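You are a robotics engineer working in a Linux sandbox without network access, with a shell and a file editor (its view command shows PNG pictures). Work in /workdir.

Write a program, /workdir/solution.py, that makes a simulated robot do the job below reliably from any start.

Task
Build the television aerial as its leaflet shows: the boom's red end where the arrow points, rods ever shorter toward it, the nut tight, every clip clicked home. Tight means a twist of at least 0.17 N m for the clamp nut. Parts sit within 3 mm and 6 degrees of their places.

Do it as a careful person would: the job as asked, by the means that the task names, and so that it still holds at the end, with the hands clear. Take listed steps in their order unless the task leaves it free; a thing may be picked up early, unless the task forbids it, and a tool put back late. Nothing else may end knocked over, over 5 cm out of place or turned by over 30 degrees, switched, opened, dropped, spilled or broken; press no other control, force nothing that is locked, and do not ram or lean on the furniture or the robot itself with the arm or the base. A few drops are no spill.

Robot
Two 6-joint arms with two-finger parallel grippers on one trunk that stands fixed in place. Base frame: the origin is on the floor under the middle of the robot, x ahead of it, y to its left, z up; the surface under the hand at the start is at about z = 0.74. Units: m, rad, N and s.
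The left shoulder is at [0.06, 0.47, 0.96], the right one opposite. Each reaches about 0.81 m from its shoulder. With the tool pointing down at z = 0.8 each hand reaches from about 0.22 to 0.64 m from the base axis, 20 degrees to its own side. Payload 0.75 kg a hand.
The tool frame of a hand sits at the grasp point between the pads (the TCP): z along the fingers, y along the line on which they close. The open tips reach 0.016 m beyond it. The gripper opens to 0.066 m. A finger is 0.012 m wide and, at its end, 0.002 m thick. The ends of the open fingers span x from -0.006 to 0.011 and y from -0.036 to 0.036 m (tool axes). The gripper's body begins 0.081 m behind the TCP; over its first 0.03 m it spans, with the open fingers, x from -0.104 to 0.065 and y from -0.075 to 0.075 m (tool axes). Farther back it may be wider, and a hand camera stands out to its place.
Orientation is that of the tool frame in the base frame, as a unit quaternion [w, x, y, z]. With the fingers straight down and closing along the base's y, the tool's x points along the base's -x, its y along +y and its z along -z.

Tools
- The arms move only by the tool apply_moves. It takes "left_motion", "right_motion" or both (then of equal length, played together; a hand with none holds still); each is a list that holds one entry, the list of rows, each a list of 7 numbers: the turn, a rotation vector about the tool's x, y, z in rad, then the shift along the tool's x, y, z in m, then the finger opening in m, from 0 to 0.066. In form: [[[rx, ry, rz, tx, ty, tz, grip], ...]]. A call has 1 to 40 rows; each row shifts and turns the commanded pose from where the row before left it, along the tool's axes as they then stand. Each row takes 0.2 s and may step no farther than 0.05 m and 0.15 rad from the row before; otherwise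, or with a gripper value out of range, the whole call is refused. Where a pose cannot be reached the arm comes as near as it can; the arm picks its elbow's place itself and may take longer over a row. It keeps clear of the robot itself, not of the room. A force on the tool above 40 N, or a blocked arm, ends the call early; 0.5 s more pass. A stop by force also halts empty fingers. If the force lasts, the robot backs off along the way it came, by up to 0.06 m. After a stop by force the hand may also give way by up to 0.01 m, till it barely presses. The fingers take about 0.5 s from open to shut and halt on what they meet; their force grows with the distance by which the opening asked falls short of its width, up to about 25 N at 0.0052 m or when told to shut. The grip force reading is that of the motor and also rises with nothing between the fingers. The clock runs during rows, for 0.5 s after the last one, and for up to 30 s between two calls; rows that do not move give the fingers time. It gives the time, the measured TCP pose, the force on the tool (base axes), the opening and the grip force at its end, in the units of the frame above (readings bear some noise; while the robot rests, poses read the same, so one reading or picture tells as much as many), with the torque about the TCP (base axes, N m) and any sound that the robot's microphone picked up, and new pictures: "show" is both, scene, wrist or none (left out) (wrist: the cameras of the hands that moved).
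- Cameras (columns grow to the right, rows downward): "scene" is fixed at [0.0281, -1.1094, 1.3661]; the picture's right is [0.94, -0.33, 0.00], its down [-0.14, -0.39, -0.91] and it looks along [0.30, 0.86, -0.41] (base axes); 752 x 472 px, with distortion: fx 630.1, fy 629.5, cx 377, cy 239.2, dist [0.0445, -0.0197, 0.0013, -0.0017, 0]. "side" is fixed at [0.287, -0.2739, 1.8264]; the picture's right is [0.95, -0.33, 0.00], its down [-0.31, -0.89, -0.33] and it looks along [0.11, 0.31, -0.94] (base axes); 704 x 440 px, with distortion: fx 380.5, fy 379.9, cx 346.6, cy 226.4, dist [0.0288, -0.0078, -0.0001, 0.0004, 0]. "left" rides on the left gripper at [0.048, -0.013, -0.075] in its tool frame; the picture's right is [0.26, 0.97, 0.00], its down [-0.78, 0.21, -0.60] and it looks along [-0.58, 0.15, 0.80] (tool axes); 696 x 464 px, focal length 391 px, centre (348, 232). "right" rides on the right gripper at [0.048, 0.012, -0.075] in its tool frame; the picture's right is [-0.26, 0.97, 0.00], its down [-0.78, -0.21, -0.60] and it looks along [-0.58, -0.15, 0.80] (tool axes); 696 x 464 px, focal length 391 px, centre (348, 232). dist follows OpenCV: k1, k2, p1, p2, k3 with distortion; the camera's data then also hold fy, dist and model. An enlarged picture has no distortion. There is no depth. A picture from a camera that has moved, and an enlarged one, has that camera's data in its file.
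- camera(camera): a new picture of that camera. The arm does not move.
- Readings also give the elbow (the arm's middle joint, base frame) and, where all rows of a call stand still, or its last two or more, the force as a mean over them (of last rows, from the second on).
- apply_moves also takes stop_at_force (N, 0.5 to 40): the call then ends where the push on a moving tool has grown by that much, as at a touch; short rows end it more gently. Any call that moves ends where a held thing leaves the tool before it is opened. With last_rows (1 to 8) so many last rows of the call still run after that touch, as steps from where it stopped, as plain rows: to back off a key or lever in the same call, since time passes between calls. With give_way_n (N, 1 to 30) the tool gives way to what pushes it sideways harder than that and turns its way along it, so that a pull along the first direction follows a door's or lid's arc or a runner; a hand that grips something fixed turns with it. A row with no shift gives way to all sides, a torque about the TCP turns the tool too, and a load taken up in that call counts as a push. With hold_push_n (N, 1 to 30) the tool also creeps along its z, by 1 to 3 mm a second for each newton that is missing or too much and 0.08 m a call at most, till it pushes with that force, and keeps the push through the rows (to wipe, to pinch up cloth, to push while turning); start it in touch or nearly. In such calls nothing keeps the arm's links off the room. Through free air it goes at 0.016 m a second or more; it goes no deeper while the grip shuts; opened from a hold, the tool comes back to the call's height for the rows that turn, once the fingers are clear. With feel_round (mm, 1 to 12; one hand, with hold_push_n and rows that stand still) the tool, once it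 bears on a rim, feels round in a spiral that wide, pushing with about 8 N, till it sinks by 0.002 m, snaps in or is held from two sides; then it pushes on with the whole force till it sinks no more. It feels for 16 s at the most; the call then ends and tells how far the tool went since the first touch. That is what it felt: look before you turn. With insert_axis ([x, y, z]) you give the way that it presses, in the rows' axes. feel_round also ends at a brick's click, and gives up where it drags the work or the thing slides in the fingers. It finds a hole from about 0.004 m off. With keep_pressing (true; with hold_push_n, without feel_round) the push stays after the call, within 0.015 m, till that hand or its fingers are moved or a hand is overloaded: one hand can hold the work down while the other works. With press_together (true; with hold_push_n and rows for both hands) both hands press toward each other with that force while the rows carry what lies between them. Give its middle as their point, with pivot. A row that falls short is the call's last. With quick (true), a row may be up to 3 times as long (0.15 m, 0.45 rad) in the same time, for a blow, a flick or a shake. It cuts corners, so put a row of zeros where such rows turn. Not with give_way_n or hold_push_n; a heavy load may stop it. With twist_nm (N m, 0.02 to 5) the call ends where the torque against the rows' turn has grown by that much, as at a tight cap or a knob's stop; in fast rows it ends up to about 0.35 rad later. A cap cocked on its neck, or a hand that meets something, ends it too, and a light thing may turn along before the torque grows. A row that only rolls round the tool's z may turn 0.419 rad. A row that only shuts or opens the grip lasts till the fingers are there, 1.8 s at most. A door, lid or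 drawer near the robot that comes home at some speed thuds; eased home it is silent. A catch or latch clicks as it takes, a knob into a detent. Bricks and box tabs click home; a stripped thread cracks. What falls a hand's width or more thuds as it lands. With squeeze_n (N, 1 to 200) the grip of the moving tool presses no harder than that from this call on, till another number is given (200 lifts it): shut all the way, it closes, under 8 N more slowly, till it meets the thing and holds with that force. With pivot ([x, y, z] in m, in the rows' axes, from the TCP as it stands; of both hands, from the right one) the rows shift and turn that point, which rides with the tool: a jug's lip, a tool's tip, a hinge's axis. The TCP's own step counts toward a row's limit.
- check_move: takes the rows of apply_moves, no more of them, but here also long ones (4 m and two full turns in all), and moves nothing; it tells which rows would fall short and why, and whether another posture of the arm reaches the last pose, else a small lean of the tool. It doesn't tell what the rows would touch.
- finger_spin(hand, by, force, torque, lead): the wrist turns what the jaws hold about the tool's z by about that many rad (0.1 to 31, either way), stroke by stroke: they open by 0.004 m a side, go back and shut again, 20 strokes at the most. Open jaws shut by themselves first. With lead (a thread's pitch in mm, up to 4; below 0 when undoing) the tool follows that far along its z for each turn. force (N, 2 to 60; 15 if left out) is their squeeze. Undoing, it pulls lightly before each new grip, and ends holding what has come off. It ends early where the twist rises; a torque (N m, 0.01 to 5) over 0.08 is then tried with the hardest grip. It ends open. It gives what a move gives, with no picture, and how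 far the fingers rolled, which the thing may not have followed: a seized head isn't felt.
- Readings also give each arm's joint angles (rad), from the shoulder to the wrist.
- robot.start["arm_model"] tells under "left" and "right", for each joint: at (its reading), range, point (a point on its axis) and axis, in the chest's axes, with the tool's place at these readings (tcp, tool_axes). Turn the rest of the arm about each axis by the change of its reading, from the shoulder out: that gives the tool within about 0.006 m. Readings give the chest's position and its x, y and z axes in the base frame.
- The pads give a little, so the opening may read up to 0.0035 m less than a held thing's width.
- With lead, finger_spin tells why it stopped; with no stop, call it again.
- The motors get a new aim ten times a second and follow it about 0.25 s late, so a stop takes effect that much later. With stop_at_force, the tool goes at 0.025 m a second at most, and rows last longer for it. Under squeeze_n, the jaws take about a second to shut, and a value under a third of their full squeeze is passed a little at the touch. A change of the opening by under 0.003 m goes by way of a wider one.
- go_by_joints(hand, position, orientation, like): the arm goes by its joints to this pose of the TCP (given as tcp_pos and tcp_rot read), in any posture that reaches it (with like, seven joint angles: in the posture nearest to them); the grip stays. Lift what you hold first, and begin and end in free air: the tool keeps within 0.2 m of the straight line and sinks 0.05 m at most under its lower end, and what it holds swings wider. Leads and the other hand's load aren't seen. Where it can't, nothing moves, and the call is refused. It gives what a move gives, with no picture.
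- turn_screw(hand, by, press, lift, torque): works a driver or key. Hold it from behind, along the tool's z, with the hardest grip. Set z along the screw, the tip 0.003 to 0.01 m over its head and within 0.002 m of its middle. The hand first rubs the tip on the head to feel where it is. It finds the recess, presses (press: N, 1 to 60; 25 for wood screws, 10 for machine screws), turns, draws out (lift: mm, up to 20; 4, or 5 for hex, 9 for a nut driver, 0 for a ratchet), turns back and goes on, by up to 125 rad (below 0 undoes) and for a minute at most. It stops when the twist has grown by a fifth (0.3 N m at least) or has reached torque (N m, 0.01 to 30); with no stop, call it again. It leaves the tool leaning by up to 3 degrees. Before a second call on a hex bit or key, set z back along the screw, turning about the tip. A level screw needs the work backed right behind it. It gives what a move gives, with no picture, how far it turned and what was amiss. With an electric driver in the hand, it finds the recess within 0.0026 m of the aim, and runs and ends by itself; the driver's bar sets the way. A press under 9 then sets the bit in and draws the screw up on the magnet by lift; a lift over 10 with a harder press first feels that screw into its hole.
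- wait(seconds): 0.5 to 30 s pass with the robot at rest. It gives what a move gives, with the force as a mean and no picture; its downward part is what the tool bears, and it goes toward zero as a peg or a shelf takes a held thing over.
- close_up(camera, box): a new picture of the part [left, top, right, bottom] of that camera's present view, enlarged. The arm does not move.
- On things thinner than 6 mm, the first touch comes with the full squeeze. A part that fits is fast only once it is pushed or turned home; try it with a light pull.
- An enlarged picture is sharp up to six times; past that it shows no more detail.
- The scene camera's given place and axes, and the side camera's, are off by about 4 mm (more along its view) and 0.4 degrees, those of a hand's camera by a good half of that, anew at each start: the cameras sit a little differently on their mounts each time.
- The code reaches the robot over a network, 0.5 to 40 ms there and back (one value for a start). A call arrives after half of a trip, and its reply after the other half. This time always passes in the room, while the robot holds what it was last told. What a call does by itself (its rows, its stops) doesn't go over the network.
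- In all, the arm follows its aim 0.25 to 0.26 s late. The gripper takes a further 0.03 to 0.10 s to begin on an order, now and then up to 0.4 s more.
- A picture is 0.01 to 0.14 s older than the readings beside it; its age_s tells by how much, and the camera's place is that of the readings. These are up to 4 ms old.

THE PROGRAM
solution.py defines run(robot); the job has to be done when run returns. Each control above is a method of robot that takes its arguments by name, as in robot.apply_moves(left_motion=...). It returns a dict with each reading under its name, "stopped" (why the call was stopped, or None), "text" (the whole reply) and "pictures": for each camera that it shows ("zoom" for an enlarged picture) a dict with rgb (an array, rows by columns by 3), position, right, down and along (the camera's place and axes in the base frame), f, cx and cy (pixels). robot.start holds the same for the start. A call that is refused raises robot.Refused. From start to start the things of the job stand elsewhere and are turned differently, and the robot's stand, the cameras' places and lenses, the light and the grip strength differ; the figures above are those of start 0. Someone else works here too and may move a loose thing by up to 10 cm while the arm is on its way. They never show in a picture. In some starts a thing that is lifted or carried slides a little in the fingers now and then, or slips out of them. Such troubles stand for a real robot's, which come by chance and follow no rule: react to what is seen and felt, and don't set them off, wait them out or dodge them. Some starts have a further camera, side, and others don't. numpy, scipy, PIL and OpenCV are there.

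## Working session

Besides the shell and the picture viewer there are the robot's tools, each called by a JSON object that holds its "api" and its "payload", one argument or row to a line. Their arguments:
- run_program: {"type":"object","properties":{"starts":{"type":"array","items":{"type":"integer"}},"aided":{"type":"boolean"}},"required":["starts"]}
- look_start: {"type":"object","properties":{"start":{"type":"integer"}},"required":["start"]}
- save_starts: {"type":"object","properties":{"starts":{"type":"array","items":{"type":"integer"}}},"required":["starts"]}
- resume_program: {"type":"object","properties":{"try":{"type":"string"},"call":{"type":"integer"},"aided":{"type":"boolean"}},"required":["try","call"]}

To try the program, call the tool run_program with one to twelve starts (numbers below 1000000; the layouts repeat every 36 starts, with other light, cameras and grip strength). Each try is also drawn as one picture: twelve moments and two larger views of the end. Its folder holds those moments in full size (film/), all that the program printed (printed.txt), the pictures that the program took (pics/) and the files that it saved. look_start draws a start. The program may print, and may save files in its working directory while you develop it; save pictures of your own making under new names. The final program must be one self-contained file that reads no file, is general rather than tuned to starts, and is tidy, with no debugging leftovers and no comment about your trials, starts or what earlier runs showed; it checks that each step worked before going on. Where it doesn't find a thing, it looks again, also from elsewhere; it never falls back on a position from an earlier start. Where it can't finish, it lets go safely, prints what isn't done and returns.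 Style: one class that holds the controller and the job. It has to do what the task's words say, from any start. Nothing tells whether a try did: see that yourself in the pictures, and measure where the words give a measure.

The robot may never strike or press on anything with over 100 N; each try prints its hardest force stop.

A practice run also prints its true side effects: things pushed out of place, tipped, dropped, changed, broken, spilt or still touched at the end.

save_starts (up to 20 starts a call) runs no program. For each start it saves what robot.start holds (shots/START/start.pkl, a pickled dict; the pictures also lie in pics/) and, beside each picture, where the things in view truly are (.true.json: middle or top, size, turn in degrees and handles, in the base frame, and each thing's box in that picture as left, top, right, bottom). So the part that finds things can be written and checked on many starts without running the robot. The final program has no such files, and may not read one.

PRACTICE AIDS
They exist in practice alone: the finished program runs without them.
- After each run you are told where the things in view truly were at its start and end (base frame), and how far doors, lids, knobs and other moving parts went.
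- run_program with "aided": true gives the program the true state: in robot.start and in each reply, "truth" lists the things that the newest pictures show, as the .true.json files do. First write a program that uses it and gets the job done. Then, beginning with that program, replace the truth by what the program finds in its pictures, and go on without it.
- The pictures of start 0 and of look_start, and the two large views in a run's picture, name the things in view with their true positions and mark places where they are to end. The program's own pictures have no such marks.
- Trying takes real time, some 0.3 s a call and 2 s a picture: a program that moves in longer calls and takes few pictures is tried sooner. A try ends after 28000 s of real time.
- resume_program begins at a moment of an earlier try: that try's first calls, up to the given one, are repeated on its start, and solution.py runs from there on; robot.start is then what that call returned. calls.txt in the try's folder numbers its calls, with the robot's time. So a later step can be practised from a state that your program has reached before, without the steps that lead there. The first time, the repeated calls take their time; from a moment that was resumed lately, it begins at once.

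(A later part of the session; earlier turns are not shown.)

```bash
cd /workdir && cat src/10_parts.py src/30_class.py src/40_motion.py
```

```text
# --------------------------------------------------------------- the parts
# Each part is drawn upright, with its origin at the middle of its underside and x along the boom.

BOOM_HOLES = {"bracket": -191, "dipole": -137, "brown": -91.3, "red": -46.3, "nut": 0, "orange": 42,
              "yellow": 75, "green": 108, "blue": 141, "purple": 174, "grey": 207}
DIRECTOR_LENGTHS = {"red": 149, "brown": 156, "orange": 142, "yellow": 135, "green": 128, "blue": 121,
                    "purple": 114, "grey": 107}
HALF_TURNS = (0, np.pi)
ANY_TURN = np.radians(np.arange(0, 360, 20))
TIPS = [axis * angle for axis in (X, -X, Y, -Y) for angle in (0.11, 0.22)]
# The nut slides down its stud until it is this far over the washer; from there on it is screwed.
THREAD, PITCH, STROKE = 0.0065, 0.001, 5.5
# Readings of torque on the nut, with the wrist's friction in them: one that will do, and the one aimed at.
TIGHT, SURELY_TIGHT = 0.25, 0.3


def clip_pieces(length, paint):
    """The two legs and the peg with which a part clips onto the boom."""
    legs = [prism(np.multiply([(9.4, 0), (11.55, 0), (11.55, 9.1), (7.8, 9.1), (7.8, 1.5)], (side, 1)),
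                  0, both(length), paint, 0.15) for side in (-1, 1)]
    return [*legs, prism(circle(6, count=12), 2, (3, 9.1), paint)]


def rod_pieces(length, paint):
    end = length / 2
    return [block(12.05, 23.1, (9.1, 20.9), paint, 0.7), *clip_pieces(12.1, paint),
            tube((0, 5.7 - end, 15), (0, end - 5.7, 15), 5.9, "rod"),
            *[tube((0, side * (end - 5.7), 15), (0, side * end, 15), 6.4, paint) for side in (-1, 1)]]


def foot_pieces():
    wall = [(8, 59), (12, 59), (12, 66), (9.6, 66), (8, 64.4)]
    arrow = [(44.7, -4.8), (58.3, -4.8), (58.3, -12.5), (73.2, 0), (58.3, 12.5), (58.3, 4.8), (44.7, 4.8)]
    tip = [np.c_[circle(diameter, count=12), [height] * 12] for diameter, height in ((6, 87), (4.6, 88))]
    return [block(179.4, 113.2, (3, 20.9), "black", 6), block(32, 23.7, (20.9, 59), "black", 0.5),
            *[prism(np.multiply(wall, (side, 1)), 0, both(32), "black") for side in (-1, 1)],
            prism(circle(6, count=12), 2, (59, 87), "metal"), solid(*tip, "metal"),
            prism(circle(11.2, (0, -40.1), 6), 2, (20.9, 23.4), "metal"),
            prism(circle(5.1, (0, -40.1), 12), 2, (23.4, 35.3), "metal"),
            mark(np.add(arrow, (0, -32.3)), 21.1, "red")]


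def boom_pieces():
    return [block((-211, 214), 15.1, (0, 15.1), "metal", 0.1), block((214, 224), 14.6, (0.2, 14.8), "red", 0.7),
            block((-217, -211), 14.6, (0.2, 14.8), "black", 0.7),
            *[mark(circle(6.6, (x, 0), 12), height, "metal", facing)
              for x in BOOM_HOLES.values() for height, facing in ((15.1, 1), (0, -1))]]


def dipole_pieces():
    bend = [(12 * np.cos(angle), 68 + 12 * np.sin(angle), 11) for angle in np.linspace(0, np.pi, 6)]
    loop = [(12, -21, 11), (12, -80, 11), (-2, -80, 11), (-12, -71, 11), (-12, -21, 11)]
    wires = ([(12, 21, 11), *bend, (-12, 21, 11)], loop)
    return [block(39, 42.9, (9.1, 13), "black", 0.6), *clip_pieces(27, "black"),
            *[block((side * 12.9, side * 16), 35.9, (13, 19.9), "black", 0.6) for side in (-1, 1)],
            *[block(25.8, (side * 14.9, side * 18), (13, 19.9), "black", 0.6) for side in (-1, 1)],
            *[tube(start, end, 3.9, "rod") for wire in wires for start, end in zip(wire, wire[1:])]]


def bracket_pieces():
    posts = ((14, 71), (-20, 35))
    return [block(43.8, 22.9, (9.1, 15), "black", 0.6), *clip_pieces(43.8, "black"),
            *[block((x - 7.85, x + 7.85), 14.9, (15, top), "black", 0.4) for x, top in posts],
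            *[mark(circle(7.2, (x, 0), 12), top, "black") for x, top in posts]]


def balun_pieces():
    return [block(24.2, 28.2, (0, 1.5), "board", 0.1), block(12, 14, (1.5, 15.6), "black", 2),
            *[block(13, (y - 0.45, y + 0.45), (1.5, 16.1), "copper") for y in (-3, -1, 1, 3)]]


def nut_pieces():
    return [prism(circle(19.4), 2, (0, 6.3), "black"), prism(circle(21.9), 2, (6.3, 16), "black"),
            mark(circle(6.6), 16, "black"), mark(circle(6.6), 0, "black", -1)]


def grips_at(point, closing, width, around=None, depth=4.5, cost=0.0, seats=True, across_pad=PAD_MIDDLE):
    """The ways to hold a part at a point (mm): between two faces, or anywhere around an axis.

    The fingertips reach beyond the point by the depth. Some grips serve only to move a part about."""
    grips = []
    for spin in np.radians((0, 180) if around is None else np.arange(0, 360, 10 + 10 * around[2])):
        across = turn((Z if closing[2] == 0 else X) * spin if around is None else around * spin) @ closing
        first = unit(np.cross(across, Z if abs(across[2]) < 0.99 else X))
        for lean in np.radians(np.arange(0, 360, 7.5)):
            forward = turn(across * lean) @ first
            if around is None or around[2] or abs(forward @ around) < 0.6:
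                axes = np.array([np.cross(across, forward), across, forward]).T
                pad = np.array([across_pad, 0, FINGER_END - depth * MM])
                grips += [Record(hand=hand, tool=frame(np.multiply(point, MM) - axes @ pad, axes), pad=pad,
                                 width=width * MM, cost=cost, seats=seats) for hand in range(len(HANDS))]
    return grips


def landmark(paint, point, size, reach=5, tries=8, on_rod=False, score=0.33):
    """The patch of paint by which a part is spotted, how far off that may be, and how many spots to try."""
    return Record(paint=list(PAINTS).index(paint), point=np.multiply(point, MM), size=size * MM, reach=reach * MM,
                  tries=tries, on_rod=on_rod, score=score)


def part_of(name, pieces, spotted_by, grips, base=None, seat=(0, 0, 0), entry=6.5, turns=(0,), sides=(),
            slants=(), clicks=True, push=6, tips=TIPS):
    """A part: how it looks and is held, where it sits on its base, and how far it slides in to get there.

    The turns about z are those that leave it the same. The sides and slants are other ways in which it can lie,
    and the tips are tilts from which it falls upright. It is pressed home with no more than the push."""
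    grips = Record(**{field: np.array([vars(grip)[field] for grip in grips]) for field in vars(grips[0])})
    return Record(name=name, pieces=pieces, shape=shape_of(*pieces), landmark=spotted_by, grips=grips, base=base,
                  seat=frame(np.multiply(seat, MM)), entry=entry * MM, turns=turns, sides=sides,
                  slants=[unit(Z + 0.55 * way) for way in slants], clicks=clicks, push=push, tips=tips,
                  pose=None, fitting=None, lost=False, spoiled=[], mirages=[])


def make_fixtures():
    """The things that the parts are laid out on."""
    ribs = [block(50, (y - 5, y + 5), (8, 16), "wood") for y in (-120, 120)]
    shapes = {"pink mat": shape_of(block(327, 177, (0, 8), "pink", 1), block((-144, -104), 7, (8, 16), "pink")),
              "cream mat": shape_of(block(327, 175, (0, 8), "cream", 1)),
              "cradle": shape_of(block(50, 279.5, (0, 8), "wood", 0.5), *ribs)}
    return {name: Record(name=name, shape=shape, pose=None) for name, shape in shapes.items()}


def make_parts():
    """The parts, in the order of the leaflet."""
    def rod(name, length, paint, base, seat):
        grips = grips_at((0, 0, 17), X, 12)
        for y in (-26, 26):
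            grips += grips_at((0, y, 15), X, 6, around=Y, depth=2.5, cost=1.5, seats=False)
        spotted_by = landmark(paint, (0, 0, 14), 16, 7.5, 10, True, 0.36 if paint in ("grey", "white") else 0.25)
        return part_of(name, rod_pieces(length, paint), spotted_by, grips, base, seat, turns=HALF_TURNS, sides=(X,))

    parts = [
        part_of("foot", foot_pieces(), landmark("red", (59, -32, 21), 16, tries=12, score=0.42),
                grips_at((0, 0, 50), Y, 24, depth=7) + grips_at((0, 0, 50), X, 32, depth=7)),
        part_of("knob", [prism(circle(22.1), 2, (0, 16.1), "white", 0.8)],
                landmark("white", (0, 0, 10), 22, tries=16, score=0.5), grips_at((0, 0, 7), Y, 22, around=Z, depth=4),
                "foot", (0, -40.1, 24.3), 11.5, ANY_TURN, (X,), (X,), push=14),
        part_of("boom", boom_pieces(), landmark("red", (219, 0, 8), 12, tries=12, score=0.5),
                grips_at((0, 0, 13.5), Y, 15, depth=3.5) + grips_at((0, 0, 7.5), Z, 15, depth=1, seats=False),
                "foot", (0, 0, 59.2), 29, sides=(Y,), clicks=False, tips=(0.66 * X, -0.66 * X)),
        part_of("washer", [prism(circle(12), 2, (0, 1.6), "metal"), mark(circle(6.6), 1.6, "metal")],
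                landmark("metal", (0, 0, 1), 11, tries=40), grips_at((0, 0, 0.8), Y, 12, around=Z, depth=2.5),
                "foot", (0, 0, 74.3), 14, ANY_TURN, clicks=False, push=0),
        part_of("nut", nut_pieces(), landmark("black", (0, 0, 10), 22, score=0.45),
                grips_at((0, 0, 12), Y, 22, around=Z, depth=4),
                "foot", (0, 0, 75.9 + THREAD / MM), 5.5, ANY_TURN, (X,), (X,), clicks=False),
        *[rod(paint + " director", length, paint, "boom", (BOOM_HOLES[paint], 0, 6))
          for paint, length in DIRECTOR_LENGTHS.items()],
        part_of("dipole", dipole_pieces(), landmark("black", (0, 0, 14), 40, score=0.4),
                grips_at((0, 0, 11), Y, 43, depth=4) + grips_at((0, 0, 11.5), X, 39, depth=2.5, cost=1, seats=False),
                "boom", (BOOM_HOLES["dipole"], 0, 6)),
        part_of("balun", balun_pieces(), landmark("board", (0, 0, 2), 26, reach=7.5, score=0.2),
                grips_at((0, 0, 12.5), Y, 14, depth=4) + grips_at((0, 0, 12.5), X, 13, depth=4, cost=0.5),
                "dipole", (0, 0, 13), 7, HALF_TURNS, slants=(X, Y), clicks=False),
        part_of("cover", [block(39, 42.9, (0, 20.8), "white", 0.7)],
                landmark("white", (0, 0, 14), 40, reach=7.5, score=0.5),
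                grips_at((0, 0, 14), X, 39) + grips_at((0, 0, 14), Y, 43), "dipole", (0, 0, 13), 7, HALF_TURNS, (X, Y)),
        part_of("bracket", bracket_pieces(), landmark("black", (3, 0, 20), 28, reach=12.5, score=0.4),
                grips_at((0, 0, 12), Y, 23) + grips_at((14, 0, 45), X, 15.7, depth=3, cost=1, seats=False),
                "boom", (BOOM_HOLES["bracket"], 0, 6), sides=(Y, -Y, X)),
        rod("low reflector", 175, "white", "bracket", (-20, 0, 25.9)),
        rod("high reflector", 175, "white", "bracket", (14, 0, 61.9)),
    ]
    return {part.name: part for part in parts}


# ---------------------------------------------------------------- the bench

TABLE = 0.74
HOVER = 0.07
TRIES = 14
# How far the fingertips may be planned to reach below the bench, which they then graze.
GRAZE = 0.002
CELL = 0.002
BENCH = np.dstack(np.meshgrid(np.arange(0.2, 0.82, CELL), np.arange(-0.72, 0.72, CELL), 0, indexing="ij"))
FLOORS = (0, 0.008, 0.016)
# The value of an edge map where nothing can be seen: as good as a poor edge.
BLANK = 60
# Survey stations: x and sideways distance of the spot looked at, range, yaw and lean of the tool.
SURVEY = ((0.36, 0.20, 0.33, 0.3, -0.35), (0.30, 0.16, 0.28, -0.1, -0.1), (0.34, 0.02, 0.33, 0.9, -0.3),
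          (0.41, 0.08, 0.28, 0.2, 0.0), (0.54, 0.02, 0.36, 0.6, -0.05), (0.60, 0.16, 0.33, -0.3, 0.05),
          (0.66, 0.30, 0.29, 0.3, 0.1), (0.62, 0.34, 0.32, 0.9, 0.0), (0.56, 0.44, 0.28, 1.5, 0.1),
          (0.56, 0.48, 0.32, -0.2, -0.15), (0.36, 0.50, 0.32, -1.2, -0.3), (0.30, 0.50, 0.28, 0.1, -0.1),
          (0.30, 0.38, 0.28, 1.0, -0.1), (0.40, 0.34, 0.30, -0.7, -0.25))

# Looks around a spot: how far beyond and beside it, and the yaw and lean of the tool.
CLOSE_LOOKS = ((0, 0, 0, -0.3), (0, 0.06, 0.8, -0.2), (0.05, 0, 0, 0.1), (0, -0.06, -0.8, -0.2), (-0.06, 0, 0.3, -0.5))
# Where the leaflet and the neighbour's instruments may stand, with y from the middle of this job's place.
SURROUNDINGS = shape_of(prism([(665, 0), (900, 0), (900, 260), (770, 260)], 1, (-250, 250), "white"),
                        block((550, 800), (510, 800), (0, 120), "white"))


def cells_of(points):
    """The index of the bench's cells that these points lie over."""
    cells = np.round((points[..., :2] - BENCH[0, 0, :2]) / CELL).astype(int)
    return tuple(np.moveaxis(np.clip(cells, 0, np.subtract(BENCH.shape[:2], 1)), -1, 0))


def spread_over(xs, ys, yaws):
    """Level poses at all these places and headings."""
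    turned = [turn(Z * yaw) for yaw in yaws]
    return np.array([frame((x, y, 0), axes) for x in xs for y in ys for axes in turned])


def glide(start, goals, count=9):
    """For each goal, level poses along the straight way to it."""
    shares = np.linspace(0, 1, count)[:, None]
    turns = wrap(heading(goals) - heading(start))[:, None, None] * shares * Z
    poses = np.tile(start, (len(goals), count, 1, 1))
    poses[..., :3, :3] = Rotation.from_rotvec(turns.reshape(-1, 3)).as_matrix().reshape(-1, count, 3, 3) @ start[:3, :3]
    poses[..., :2, 3] += shares * (goals[:, None, :2, 3] - start[:2, 3])
    return poses


def widened(cells, margin):
    """A map of the bench in which each cell has the greatest value within a margin."""
    size = 2 * round(margin / CELL) + 1
    return cv2.dilate(np.float32(cells), cv2.getStructuringElement(cv2.MORPH_ELLIPSE, (size, size)))


class AerialBuilder:
    """The controller of both arms, and the job."""

    def __init__(self, robot):
        self.robot = robot
        self.heard, self.tight = "", False
        self.arms = {}
        start = robot.start
        for hand in HANDS:
            w, *xyz = start[hand + "_tcp_rot"]
            tool = frame(start[hand + "_tcp_pos"], Rotation.from_quat([*xyz, w]).as_matrix())
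            picture = start["pictures"].get(hand) or robot.camera(camera=hand)["pictures"][hand]
            axes = np.array([picture["right"], picture["down"], picture["along"]]).T
            camera = frame(picture["position"], Rotation.from_matrix(axes).as_matrix())
            shoulder = np.add(start["chest position"], start["arm_model"][hand]["point"][1])
            self.arms[hand] = Record(
                hand=hand, side=np.sign(shoulder[1]), shoulder=shoulder,
                mount=inverse(tool) @ camera, calibration=np.zeros(len(CALIBRATION_SPREAD)),
                slack=np.zeros(6), opening=OPEN, held=None, parked=False, cast=np.ones(3))
        self.parts, self.fixtures = make_parts(), make_fixtures()
        self.table, self.station = TABLE, 0.0
        self.read(start)

    # ------------------------------------------------------------ kinematics

    def read(self, reply):
        """Takes in the readings of a reply."""
        self.reply = reply
        self.heard += " ".join(line for line in reply["text"].split("\n") if line.startswith("heard"))
        for hand, arm in self.arms.items():
            joints = np.delete(reply[hand + "_joint angles"], 2) * JOINT_SIGNS[hand]
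            miss = reply[hand + "_tcp_pos"] - arm.shoulder - chain(joints)[0][:3, 3]
            moves = jacobian(joints)[:3]
            arm.joints = joints + moves.T @ np.linalg.solve(moves @ moves.T + 0.2 * np.eye(3), miss)
            arm.width = reply[hand + "_width"]
            arm.tool = self.tool_pose(arm, arm.joints)
            if arm.held:
                self.put(arm.held, arm.tool @ arm.hold)

    @staticmethod
    def joint_error(joints, calibration):
        return calibration[:6] + np.r_[0, calibration[12:], 0] * gravity_load(joints)

    def tool_pose(self, arm, joints, calibration=None):
        """Where the tool truly is at these joint readings."""
        calibration = arm.calibration if calibration is None else calibration
        return shifted(chain(joints + self.joint_error(joints, calibration))[0], arm.shoulder)

    @staticmethod
    def camera_mount(arm, calibration=None):
        return nudged(np.eye(4), (arm.calibration if calibration is None else calibration)[6:12]) @ arm.mount

    @staticmethod
    def within_reach(arm, tool):
        """The pose, drawn level toward the shoulder as far as the arm needs."""
        wrist = tool[:3, 3] - tool[:3, 2] * WRIST - arm.shoulder
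        excess = max(np.hypot(*wrist[:2]) - np.sqrt(REACH ** 2 - wrist[2] ** 2), 0)
        return shifted(tool, -excess * unit(wrist * [1, 1, 0]))

    def joints_for(self, arm, tool):
        """The joint readings at which the tool truly has this pose, or comes nearest to it."""
        joints = solve_joints(self.within_reach(arm, tool)[:3, 3] - arm.shoulder, tool[:3, :3])
        joints -= self.joint_error(joints - arm.calibration[:6], arm.calibration)
        return np.clip(wrap(joints), JOINT_LOW, JOINT_HIGH)

    # ---------------------------------------------------------------- motion

    def trace(self, arm, goals, pace=0.042):
        """Joint angles, one set a row, along straight lines through the goal poses."""
        path = [arm.joints]
        for goal in goals:
            first, last = path[-1], self.joints_for(arm, goal)
            origin, end = self.tool_pose(arm, first), self.tool_pose(arm, last)
            shift = end[:3, 3] - origin[:3, 3]
            between = [chain(first + share * (last - first))[0] for share in np.linspace(0, 1, 5)]
            angle = sum(np.linalg.norm(difference(a, b)[3:]) for a, b in zip(between, between[1:]))
            count = int(np.ceil(max(np.linalg.norm(shift) / pace, angle / min(0.135, 5 * pace), 1)))
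            shares = list(np.arange(1, count + 1) / count)
            if goal is goals[-1] and max(np.linalg.norm(shift), angle / 5) / count > 0.012:
                shares.insert(-1, 1 - 0.2 / count)
            for share in shares:
                blend = first + share * (last - first)
                joints = self.joints_for(arm, frame(origin[:3, 3] + share * shift, self.tool_pose(arm, blend)[:3, :3]))
                joints[5] = np.clip(blend[5] + wrap(joints[5] - blend[5]), JOINT_LOW[5], JOINT_HIGH[5])
                path.append(joints)
        return path[1:]

    @staticmethod
    def rows_for(arm, path, rest):
        """Rows that lead each motor's aim by its dead band; the last goal, its lead, and each joint's last stroke.

        To rest, the aims end in the middle of the dead band, where the joints do not creep."""
        joints, slack = arm.joints, arm.slack
        pose, strokes, aims, rows = chain(joints + slack)[0], np.zeros(6), [], []
        for goal in path:
            change = np.where(np.abs(goal - joints) > 0.0004, goal - joints, 0)
            strokes = np.where(change * strokes < 0, 0, strokes) + change
            slack = np.where(change == 0, slack, np.where(change < 0, *dead_band(goal)))
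            if not aims and np.abs(slack - arm.slack).max() > 0.008:
                aims.append(joints + slack)
            joints = joints + change
            aims.append(joints + slack)
        if rest:
            slack = dead_band(joints).mean(0)
            aims += [aims[-1], aims[-1], joints + slack]
        for aim in aims:
            step = inverse(pose) @ chain(aim)[0]
            rotation, shift = turn_vector(step), step[:3, 3]
            count = int(max(np.linalg.norm(shift) / 0.0495, np.linalg.norm(rotation) / 0.149)) + 1
            for index in range(count):
                local = turn(rotation * index / count).T @ shift / count
                rows.append([*map(float, rotation / count), *map(float, local), float(arm.opening)])
            pose = pose @ step
        return rows, joints, slack, strokes

    def follow(self, paths, touching=False, rest=False, show="none", **options):
        """Plays a joint path for each hand given."""
        plans = {hand: self.rows_for(self.arms[hand], path, rest) for hand, path in paths.items()}
        length = max(len(plan[0]) for plan in plans.values())
        for first in range(0, length, 40):
            motions = {}
            for hand, (rows, *_) in plans.items():
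                still = [[0.0] * 6 + [float(self.arms[hand].opening)]] * (length - len(rows))
                motions[hand + "_motion"] = [(rows + still)[first:first + 40]]
            self.read(self.robot.apply_moves(**motions, show=show if first + 40 >= length else "none", **options))
            if self.reply["stopped"]:
                break
        for hand, (_, goal, lead, strokes) in plans.items():
            arm = self.arms[hand]
            band, short = dead_band(arm.joints), goal - arm.joints
            arm.slack, arm.parked = lead + short, False
            if self.reply["stopped"] or "hold_push_n" in options:
                arm.slack = band.mean(0)
            elif not touching:
                has_moved = (strokes != 0) & (np.abs(strokes) - short * np.sign(strokes) > 0.001)
                arm.slack = np.where(has_moved, lead + np.clip(0.7 * short, -0.005, 0.005),
                                     np.clip(arm.slack, band[0] - 0.005, band[1] + 0.005))
        if self.reply["stopped"] and "twist_nm" not in options:
            raise RuntimeError(f"the arm was stopped: {self.reply['stopped']}")

    def move(self, arm, *goals, opening=None, pace=0.042, **options):
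        if opening is not None:
            arm.opening = min(opening, OPEN)
        self.follow({arm.hand: self.trace(arm, goals, pace)}, **options)

    def set_opening(self, arm, opening, rows=1, **options):
        arm.opening = min(opening, OPEN)
        self.follow({arm.hand: [arm.joints] * rows}, touching=True, **options)

    def relax(self, arm):
        """Stops pressing on whatever the tool touches."""
        self.follow({arm.hand: [arm.joints]}, touching=True, rest=True)

    def settle(self, arm, goal, tolerance=0.0012, tries=3):
        """Goes gently to a pose close by, again where the arm's scatter leaves it too far off."""
        for _ in range(tries):
            self.move(arm, goal, pace=0.008, rest=True)
            self.say('   settle', difference(goal, arm.tool) * 1e3)  #DEV
            if np.abs(difference(goal, arm.tool)[:3]).max() < tolerance:
                return
```

```bash
cd /workdir && cat src/50_survey.py src/55_fit.py src/58_search.py
```

```text
    # -------------------------------------------------- pictures, calibration

    def view_of(self, arm, picture):
        """A picture, with what is needed to project into it."""
        view = Record(arm=arm, joints=arm.joints, width=arm.width, rgb=picture["rgb"], f=picture["f"],
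                      centre=np.array([picture["cx"], picture["cy"]]) - 0.5,
                      size=np.array(picture["rgb"].shape[1::-1]), cache={})
        self.locate(view)
        return view

    def locate(self, view):
        view.tool = self.tool_pose(view.arm, view.joints)
        view.camera = view.tool @ self.camera_mount(view.arm)
        view.blockers = self.fingers(view.tool, view.width)

    def photograph(self, arm):
        return self.view_of(arm, self.robot.camera(camera=arm.hand)["pictures"][arm.hand])

    @staticmethod
    def project(view, points):
        local = (points - view.camera[:3, 3]) @ view.camera[:3, :3]
        return local[..., :2] / np.maximum(local[..., 2:], 0.005) * view.f + view.centre

    @staticmethod
    def cast(view, pixels, height):
        """Where the rays through these pixels are at a height."""
        pixels = (np.asarray(pixels, float) - view.centre) / view.f
        rays = np.concatenate([pixels, np.ones_like(pixels[..., :1])], -1) @ view.camera[:3, :3].T
        return view.camera[:3, 3] + rays * (height - view.camera[2, 3]) / np.minimum(rays[..., 2:], -0.05)

    def viewpoint(self, arm, target, distance, yaw, lean=0.0):
        """The tool pose that has the target in the open part of the picture."""
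        axes = turn(Z * yaw) @ turn(-Y * lean) @ DOWN
        return frame(target - axes @ apply(arm.mount, [0, -0.12 * distance, distance]), axes)

    def survey(self, farther=0.0, turned=0.0):
        """Looks over the bench with both hands, from varied postures."""
        views = []
        for index in range(len(SURVEY)):
            paths = {}
            stations = SURVEY[index], SURVEY[index - len(SURVEY) // 2]
            for arm, (x, y, distance, yaw, lean) in zip(self.arms.values(), stations):
                target = np.array([x, arm.side * y, TABLE])
                goal = self.viewpoint(arm, target, distance + farther, -arm.side * (yaw + turned), lean)
                paths[arm.hand] = self.trace(arm, [goal])
            self.follow(paths, show="wrist")
            views += [self.view_of(arm, self.reply["pictures"][hand]) for hand, arm in self.arms.items()]
        return views

    def features(self, view):
        """Features of a view, found in it as the bench would look from straight above."""
        scale, half = 0.0008, 400
        middle = self.cast(view, view.centre, TABLE)
        corners = np.float32([[-1, -1], [1, -1], [1, 1], [-1, 1]]) * 50
        on_bench = middle + np.c_[corners * [scale, -scale], np.zeros(4)]
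        warp = cv2.getPerspectiveTransform(corners + half, np.float32(self.project(view, on_bench)))
        flat, free = (cv2.warpPerspective(image, warp, (2 * half, 2 * half), flags=cv2.WARP_INVERSE_MAP | 1)
                      for image in (cv2.cvtColor(view.rgb, cv2.COLOR_RGB2GRAY), self.free_mask(view)))
        points, codes = cv2.SIFT_create(1200, contrastThreshold=0.012).detectAndCompute(
            flat, cv2.erode(free, np.ones((15, 15))))
        if len(points) < 2:
            return None
        spots = np.array([point.pt for point in points]) - 0.25
        pixels = (cv2.perspectiveTransform(spots[None], warp)[0] - view.centre) / view.f
        return Record(codes=codes, rays=unit(np.c_[pixels, np.ones(len(pixels))]),
                      places=middle[:2] + (spots - half) * [scale, -scale],
                      angles=np.radians([point.angle for point in points]),
                      sizes=np.array([point.size for point in points]))

    def match_features(self, views):
        """Pairs of views that show the same feature, with its ray in each."""
        found, pairs = [self.features(view) for view in views], []
        for i, a in enumerate(found):
            for j, b in enumerate(found[:i]):
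                if a is None or b is None:
                    continue
                good = [(m.queryIdx, m.trainIdx) for m, n in cv2.BFMatcher().knnMatch(a.codes, b.codes, k=2)
                        if m.distance < 0.72 * n.distance]
                good = [(m, n) for m, n in good if np.linalg.norm(a.places[m] - b.places[n]) < 0.08
                        and abs(wrap(a.angles[m] - b.angles[n])) < 0.35 and a.sizes[m] < 12]
                if len(good) >= 5:
                    pairs += [(i, j, *a.rays[m], *b.rays[n]) for m, n in good[::len(good) // 50 + 1]]
        return np.array(pairs)

    def calibrate_hand(self, arm, views):
        """Finds the camera's colour cast, and its place on the hand from the fingers that it shows."""
        pixels = np.vstack([view.rgb[::6, ::6][self.free_mask(view)[::6, ::6] > 0] for view in views]) + 1.0
        hues = np.log(pixels / pixels.mean(1, keepdims=True))[(pixels.min(1) > 60) & (pixels.max(1) < 235)]
        cast = np.median(hues, axis=0)
        for spread in (0.1, 0.06, 0.04, 0.03, 0.03):
            cast = np.average(hues, 0, np.exp(-0.5 * ((hues - cast) ** 2).sum(1) / spread ** 2))
        arm.cast = np.exp(cast)
        for view in views:
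            self.colours(view)
        blades = shape_of(*[finger_pieces(side, arm.width / MM)[0] for side in (-1, 1)])
        in_hand = [Record(**{**vars(view), "camera": arm.mount, "blockers": []}) for view in views]
        found = self.fit(blades, np.eye(4), in_hand, weight_of(0.002, 0.003), reaches=(36, 18, 8, 3), slack=np.zeros(6))
        arm.mount = inverse(found.pose) @ arm.mount
        self.say('hand', arm.hand, arm.cast * 100, difference(found.pose, np.eye(4)) * 1e3, found.score)  #DEV

    def calibrate(self, views):
        """Finds the joint zeros and camera mounts at which the views agree with each other."""
        for arm in self.arms.values():
            self.calibrate_hand(arm, [view for view in views if view.arm is arm])
        pairs = self.match_features(views)
        if len(pairs) < 100:
            raise RuntimeError("the hand cameras show too little to calibrate the arms")
        first, second = pairs[:, 0].astype(int), pairs[:, 1].astype(int)
        spread = np.tile(CALIBRATION_SPREAD, 2)

        def misses(values):
            each = dict(zip(HANDS, (values * spread).reshape(2, -1)))
            cameras = np.array([self.tool_pose(view.arm, view.joints, each[view.arm.hand])
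                                @ self.camera_mount(view.arm, each[view.arm.hand]) for view in views])
            a = np.einsum("nij,nj->ni", cameras[first, :3, :3], pairs[:, 2:5])
            b = np.einsum("nij,nj->ni", cameras[second, :3, :3], pairs[:, 5:8])
            here, there = cameras[first, :3, 3], cameras[second, :3, 3]
            across_a, across_b = np.cross(there - here, a), np.cross(there - here, b)
            skew = (across_a * b).sum(1) / np.sqrt((across_a ** 2 + across_b ** 2).sum(1) + 1e-9)
            gap = (here + a * (TABLE + 0.01 - here[:, 2:]) / a[:, 2:]
                   - there - b * (TABLE + 0.01 - there[:, 2:]) / b[:, 2:])
            return np.r_[skew * views[0].f, gap[:, 0], gap[:, 1]]

        values = np.concatenate([arm.calibration for arm in self.arms.values()]) / spread
        for pixels, metres in ((12, 0.02), (5, 0.01), (2, 0.01), (1, 0.05), (0.6, 0.5)):
            now = misses(values)
            slopes = np.array([misses(values + 0.01 * step) - now for step in np.eye(len(values))]).T / 0.01
            scale = np.repeat([pixels, metres, metres], len(pairs))
            change = np.zeros(len(values))
            for _ in range(8):
                weighted = slopes.T / (scale ** 2 + (now + slopes @ change) ** 2) * 0.3
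                change = -np.linalg.solve(weighted @ slopes + np.eye(len(values)), weighted @ now + values)
            values = values + change
        for arm, calibration in zip(self.arms.values(), (values * spread).reshape(2, -1)):
            arm.calibration = calibration
        for view in views:
            self.locate(view)
        self.say('calibrated', len(pairs), np.median(np.abs(misses(values)[:len(pairs)])))  #DEV

    # -------------------------------------------------- fitting shapes to views

    def outline(self, shape, pose, view, spacing):
        """Points on the edges of a shape that face the camera, so many pixels apart."""
        towards = apply(inverse(pose), view.camera[:3, 3]) - (shape.start + shape.end) / 2
        first, second = (shape.first * towards).sum(1) > 0, (shape.second * towards).sum(1) > 0
        rim = first != second
        shown = np.flatnonzero(rim | (first & second & ~shape.smooth))
        along, towards, corner = (shape.end - shape.start)[shown], towards[shown], shape.corner[shown]
        across = np.cross(along, towards) / (towards ** 2).sum(1, keepdims=True)
        lengths = np.linalg.norm(across, axis=1) * view.f
        ends = np.cumsum(lengths)
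        marks = np.arange(spacing / 2, ends[-1], spacing)
        index = np.searchsorted(ends, marks)
        across = unit(across) * np.where((across * corner).sum(1, keepdims=True) < 0, -1, 1)
        bulge = np.where(rim[shown, None], across, unit(corner)) - corner
        edge, share = shown[index], (ends[index] - marks) / lengths[index]
        points = shape.start[edge] + share[:, None] * along[index] + shape.rounding[edge] * bulge[index]
        world = apply(pose, points)
        pixels = self.project(view, world)
        normals = unit((across[index] @ pose[:3, :3].T @ view.camera[:3, :3])[:, :2])
        inside = np.all((pixels > 4) & (pixels < view.size - 5), axis=1)
        return pick(Record(edge=edge, share=share, points=points, world=world, pixels=pixels, normals=normals,
                           rim=rim[edge], flat=shape.flat[edge], paint=shape.paint[edge]), inside)

    def fingers(self, tool, width):
        """The shape and pose of both fingers."""
        return [(shape, tool @ frame(Y * side * width / 2)) for side, shape in FINGERS.items()]

    @staticmethod
    def hidden(view, points, bodies):
        """Which points these shapes, at their poses, hide from the camera."""
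        eye, result = view.camera[:3, 3], np.zeros(len(points), bool)
        rays = unit(points - eye)
        for shape, pose in bodies:
            close = ~result & (np.linalg.norm(np.cross(rays, apply(pose, shape.centre) - eye), axis=1) < shape.radius)
            if close.any():
                back = inverse(pose)
                result[close] = hides(shape, apply(back, points[close]), apply(back, eye))
        return result

    def free_mask(self, view):
        """The part of a picture that the fingers leave free."""
        if "free" not in view.cache:
            mask = np.full(view.size[::-1], 255, np.uint8)
            for shape, pose in self.fingers(view.tool, view.width):
                for corners in shape.corners:
                    hull = cv2.convexHull(np.int32(self.project(view, apply(pose, corners))))
                    cv2.fillConvexPoly(mask, hull, 0)
            view.cache["free"] = mask
        return view.cache["free"]

    def colours(self, view):
        """The picture without its colour cast, at a standard exposure."""
        if "colours" not in view.cache:
            image = view.rgb / view.arm.cast
            level = np.percentile(image[::4, ::4].mean(2)[self.free_mask(view)[::4, ::4] > 0], 70)
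            view.cache["colours"] = np.float32(image * np.clip(160 / level, 0.7, 1.3))
        return view.cache["colours"]

    def find_edges(self, view, outline, reach):
        """Across each point of an outline: where the picture has edges, and how well each suits."""
        steps = np.arange(-reach - 4, reach + 5)
        along = outline.normals[:, ::-1] * [1.3, -1.3]
        grid = np.float32(outline.pixels[:, None] + outline.normals[:, None] * steps[:, None])
        strips = [cv2.remap(self.colours(view), grid + np.float32(along * side)[:, None], None,
                            cv2.INTER_LINEAR, borderMode=cv2.BORDER_REPLICATE) for side in (-1, 0, 1)]
        profile = sum(strips) / 3
        slope = np.sqrt(((profile[:, 2:] - profile[:, :-2]) ** 2).mean(2))
        skew = np.sqrt(((strips[2] - strips[0])[:, 4:-4] ** 2).mean(2))
        before, middle, after = slope[:, 2:-4], slope[:, 3:-3], slope[:, 4:-2]
        offsets = steps[4:-4] + (after - before) / np.maximum(2 * (2 * middle - before - after), 1e-3)
        contrast = np.maximum(middle - np.minimum(slope[:, :-6], slope[:, 6:]) - 0.5 * skew, 0) ** 2
        merit = contrast / (contrast + 0.5 * profile[:, 4:-4].mean(2) + 4) * ((middle > before) & (middle >= after))
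        like = likeness(profile, outline.paint[:, None])
        inner, outer = like[:, 2:-6], like[:, 6:-2]
        suits = np.where(outline.rim[:, None], inner, np.where(
            outline.flat[:, None], np.maximum(inner, outer), np.minimum(inner, outer)))
        return np.clip(offsets, -reach - 1, reach + 1), merit * suits

    def pixel_slopes(self, view, outline, origin):
        """How far each outline point moves across its edge as the pose is nudged."""
        local = (outline.world - view.camera[:3, 3]) @ view.camera[:3, :3]
        depth = -(outline.normals * local[:, :2]).sum(1) / local[:, 2]
        push = (np.c_[outline.normals, depth] * view.f / local[:, 2:]) @ view.camera[:3, :3].T
        return np.c_[push, np.cross(outline.world - origin, push)]

    def visible_outline(self, shape, pose, view, around, spacing=4):
        outline = self.outline(shape, pose, view, spacing)
        return pick(outline, ~self.hidden(view, outline.world, [(shape, pose), *around, *view.blockers]))

    def fit(self, shape, pose, views, weight, around=(), reaches=(9, 5, 3), slack=VIEW_SLACK):
        """The pose at which a shape's edges best meet those in the views; the weight is that of the first pose.

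        Each view may differ from the common pose by its slack, and show the shape a little swollen by glare."""
        prior, own, slack = pose, np.zeros((len(views), 7)), np.r_[slack, GLARE] ** 2
        for reach in reaches:
            evidence = []
            for index, view in enumerate(views):
                outline = self.visible_outline(shape, nudged(pose, own[index, :6]), view, around, max(reach * 0.6, 3))
                if len(outline.edge) > 2:
                    slopes = np.c_[self.pixel_slopes(view, outline, pose[:3, 3]), outline.rim]
                    offsets, merit = self.find_edges(view, outline, reach)
                    evidence.append((index, outline, slopes, offsets + slopes[:, :6] @ own[index, :6, None], merit))
            step, total = np.zeros(7), weight
            for share in (0.7, 0.55, 0.4, 0.3, 0.25):
                width, total, pull, each = max(share * reach, 0.8), weight, weight @ difference(prior, pose), []
                for index, outline, slopes, offsets, merit in evidence:
                    votes = merit * np.exp(-0.5 * ((offsets - (slopes @ (step + own[index]))[:, None]) / width) ** 2)
                    weighted = slopes.T * PAINT_TRUST[outline.paint] / (votes.sum(1) + 0.15) / (0.8 + width) ** 2
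                    stiffness, force = weighted * votes.sum(1) @ slopes, weighted @ (votes * offsets).sum(1)
                    soften = np.linalg.inv(np.eye(7) + stiffness * slack)
                    each.append((index, soften @ stiffness, soften @ force))
                    total, pull = total + each[-1][1][:6, :6], pull + each[-1][2][:6]
                step[:6] = np.linalg.solve(total, pull)
                for index, stiffness, force in each:
                    own[index] = slack * (force - stiffness @ step)
            pose = nudged(pose, step[:6])
        met, shown = np.zeros((2, len(views)))
        for index, outline, slopes, offsets, merit in evidence:
            best = (merit * np.exp(-0.5 * (offsets - (slopes @ (step + own[index]))[:, None]) ** 2)).max(1)
            worth = np.where(outline.rim | outline.flat, 1, 0.4) * np.sqrt(PAINT_TRUST[outline.paint])
            met[index], shown[index] = best @ worth, worth.sum()
        return Record(pose=pose, weight=total, seen=[nudged(pose, step[:6]) for step in own], met=met, shown=shown,
                      score=met.sum() / (shown.sum() + 8))

    def zone(self):
        """The cells of the bench that belong to this job, up to the leaflet."""
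        x, y = BENCH[..., 0], np.abs(BENCH[..., 1] - self.station)
        return (y < 0.49) & (x < np.where(y < 0.23, 0.68, 0.78))

    def find_bench(self, scene):
        """Finds the foot, and with it the height of the bench, and the fixtures; says whether all are there."""
        foot, fixtures = self.parts["foot"], self.fixtures
        if foot.pose is None and not any(self.find(foot, scene, self.zone(), effort=effort) for effort in (1, 4)):
            return False
        self.table = foot.pose[2, 3]
        for fixture in fixtures.values():
            if fixture.pose is None:
                self.find_fixture(fixture, scene)
        if any(fixture.pose is None for fixture in fixtures.values()):
            return False
        self.station = (fixtures["pink mat"].pose[1, 3] + fixtures["cream mat"].pose[1, 3]) / 2
        return True

    def find_parts(self, scene):
        """Looks for each part that is missing: first on its own side of the bench, then all over."""
        bar = apply(self.fixtures["pink mat"].pose, [-0.124, 0, 0])
        missing = [part for part in self.parts.values() if part.pose is None]
        for part in sorted(missing, key=lambda part: (part.landmark.on_rod, -part.shape.radius)):
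            side = 0 if part.name == "boom" else 1 if "director" in part.name else -1
            usual = self.zone() & (side * (BENCH[..., 1] - self.station) > -0.13) & (part.name != "washer")
            if not self.find(part, scene, usual, [bar] * (part.name == "washer")):
                self.find(part, scene, self.zone(), effort=4)
        washer, mat = self.parts["washer"], self.fixtures["pink mat"]
        if washer.pose is not None and np.linalg.norm((washer.pose[:3, 3] - bar)[:2]) < 0.005:
            mat.pose = shifted(mat.pose, (washer.pose[:3, 3] - bar) * [1, 1, 0])

    def look_over(self):
        """Calibrates the arms and finds everything, looking again from elsewhere for what is missing."""
        views = self.survey()
        self.calibrate(views)
        for turned in (0.7, -0.5, None):
            scene = self.scene_of(views)
            if self.find_bench(scene):
                self.find_parts(scene)
                if turned is None or all(part.pose is not None for part in self.parts.values()):
                    return
            if turned is not None:
                views = self.survey(0.0, turned)
        raise RuntimeError("the foot, the mats and the cradle are not all to be seen")

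    def look_around(self, point, ways):
        """Views of the places around a point, with the hand that is nearer to it."""
        arm = min(self.arms.values(), key=lambda arm: np.linalg.norm(arm.shoulder - point))
        facing, views = np.arctan2(*(point - arm.shoulder)[1::-1]), []
        for ahead, aside, yaw, lean in ways:
            target = (point + turn(Z * facing) @ [ahead, aside, 0]) * [1, 1, 0] + Z * self.table
            goal = self.viewpoint(arm, target, 0.27, facing + yaw, lean)
            goal = shifted(goal, Z * max(self.top() + 0.05 - goal[2, 3], 0))
            self.travel(arm, goal, OPEN, show="wrist")
            views.append(self.latest_view(arm))
        return views

    def search(self, part):
        """Looks for a part around where it was last, then over the whole bench."""
        floors = FLOORS if part.name != "foot" else FLOORS[:1]
        if part.pose is not None:
            last = apply(part.pose, part.landmark.point)
            near = np.linalg.norm((BENCH - last)[..., :2], axis=2) < 0.13 + part.shape.radius
            views = self.look_around(last, CLOSE_LOOKS)
            if self.find(part, self.scene_of(views, floors), near & self.zone(), [last], effort=2):
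                return
            part.mirages.append(last)
        for turned in (0.3, -0.5):
            for arm in self.arms.values():
                self.park(arm)
            scene = self.scene_of(self.survey(max(self.top() - self.table - 0.08, 0), turned), floors)
            if self.find(part, scene, self.zone(), effort=4):
                return
            part.mirages.clear()
        raise RuntimeError(f"the {part.name} is nowhere to be seen")
```

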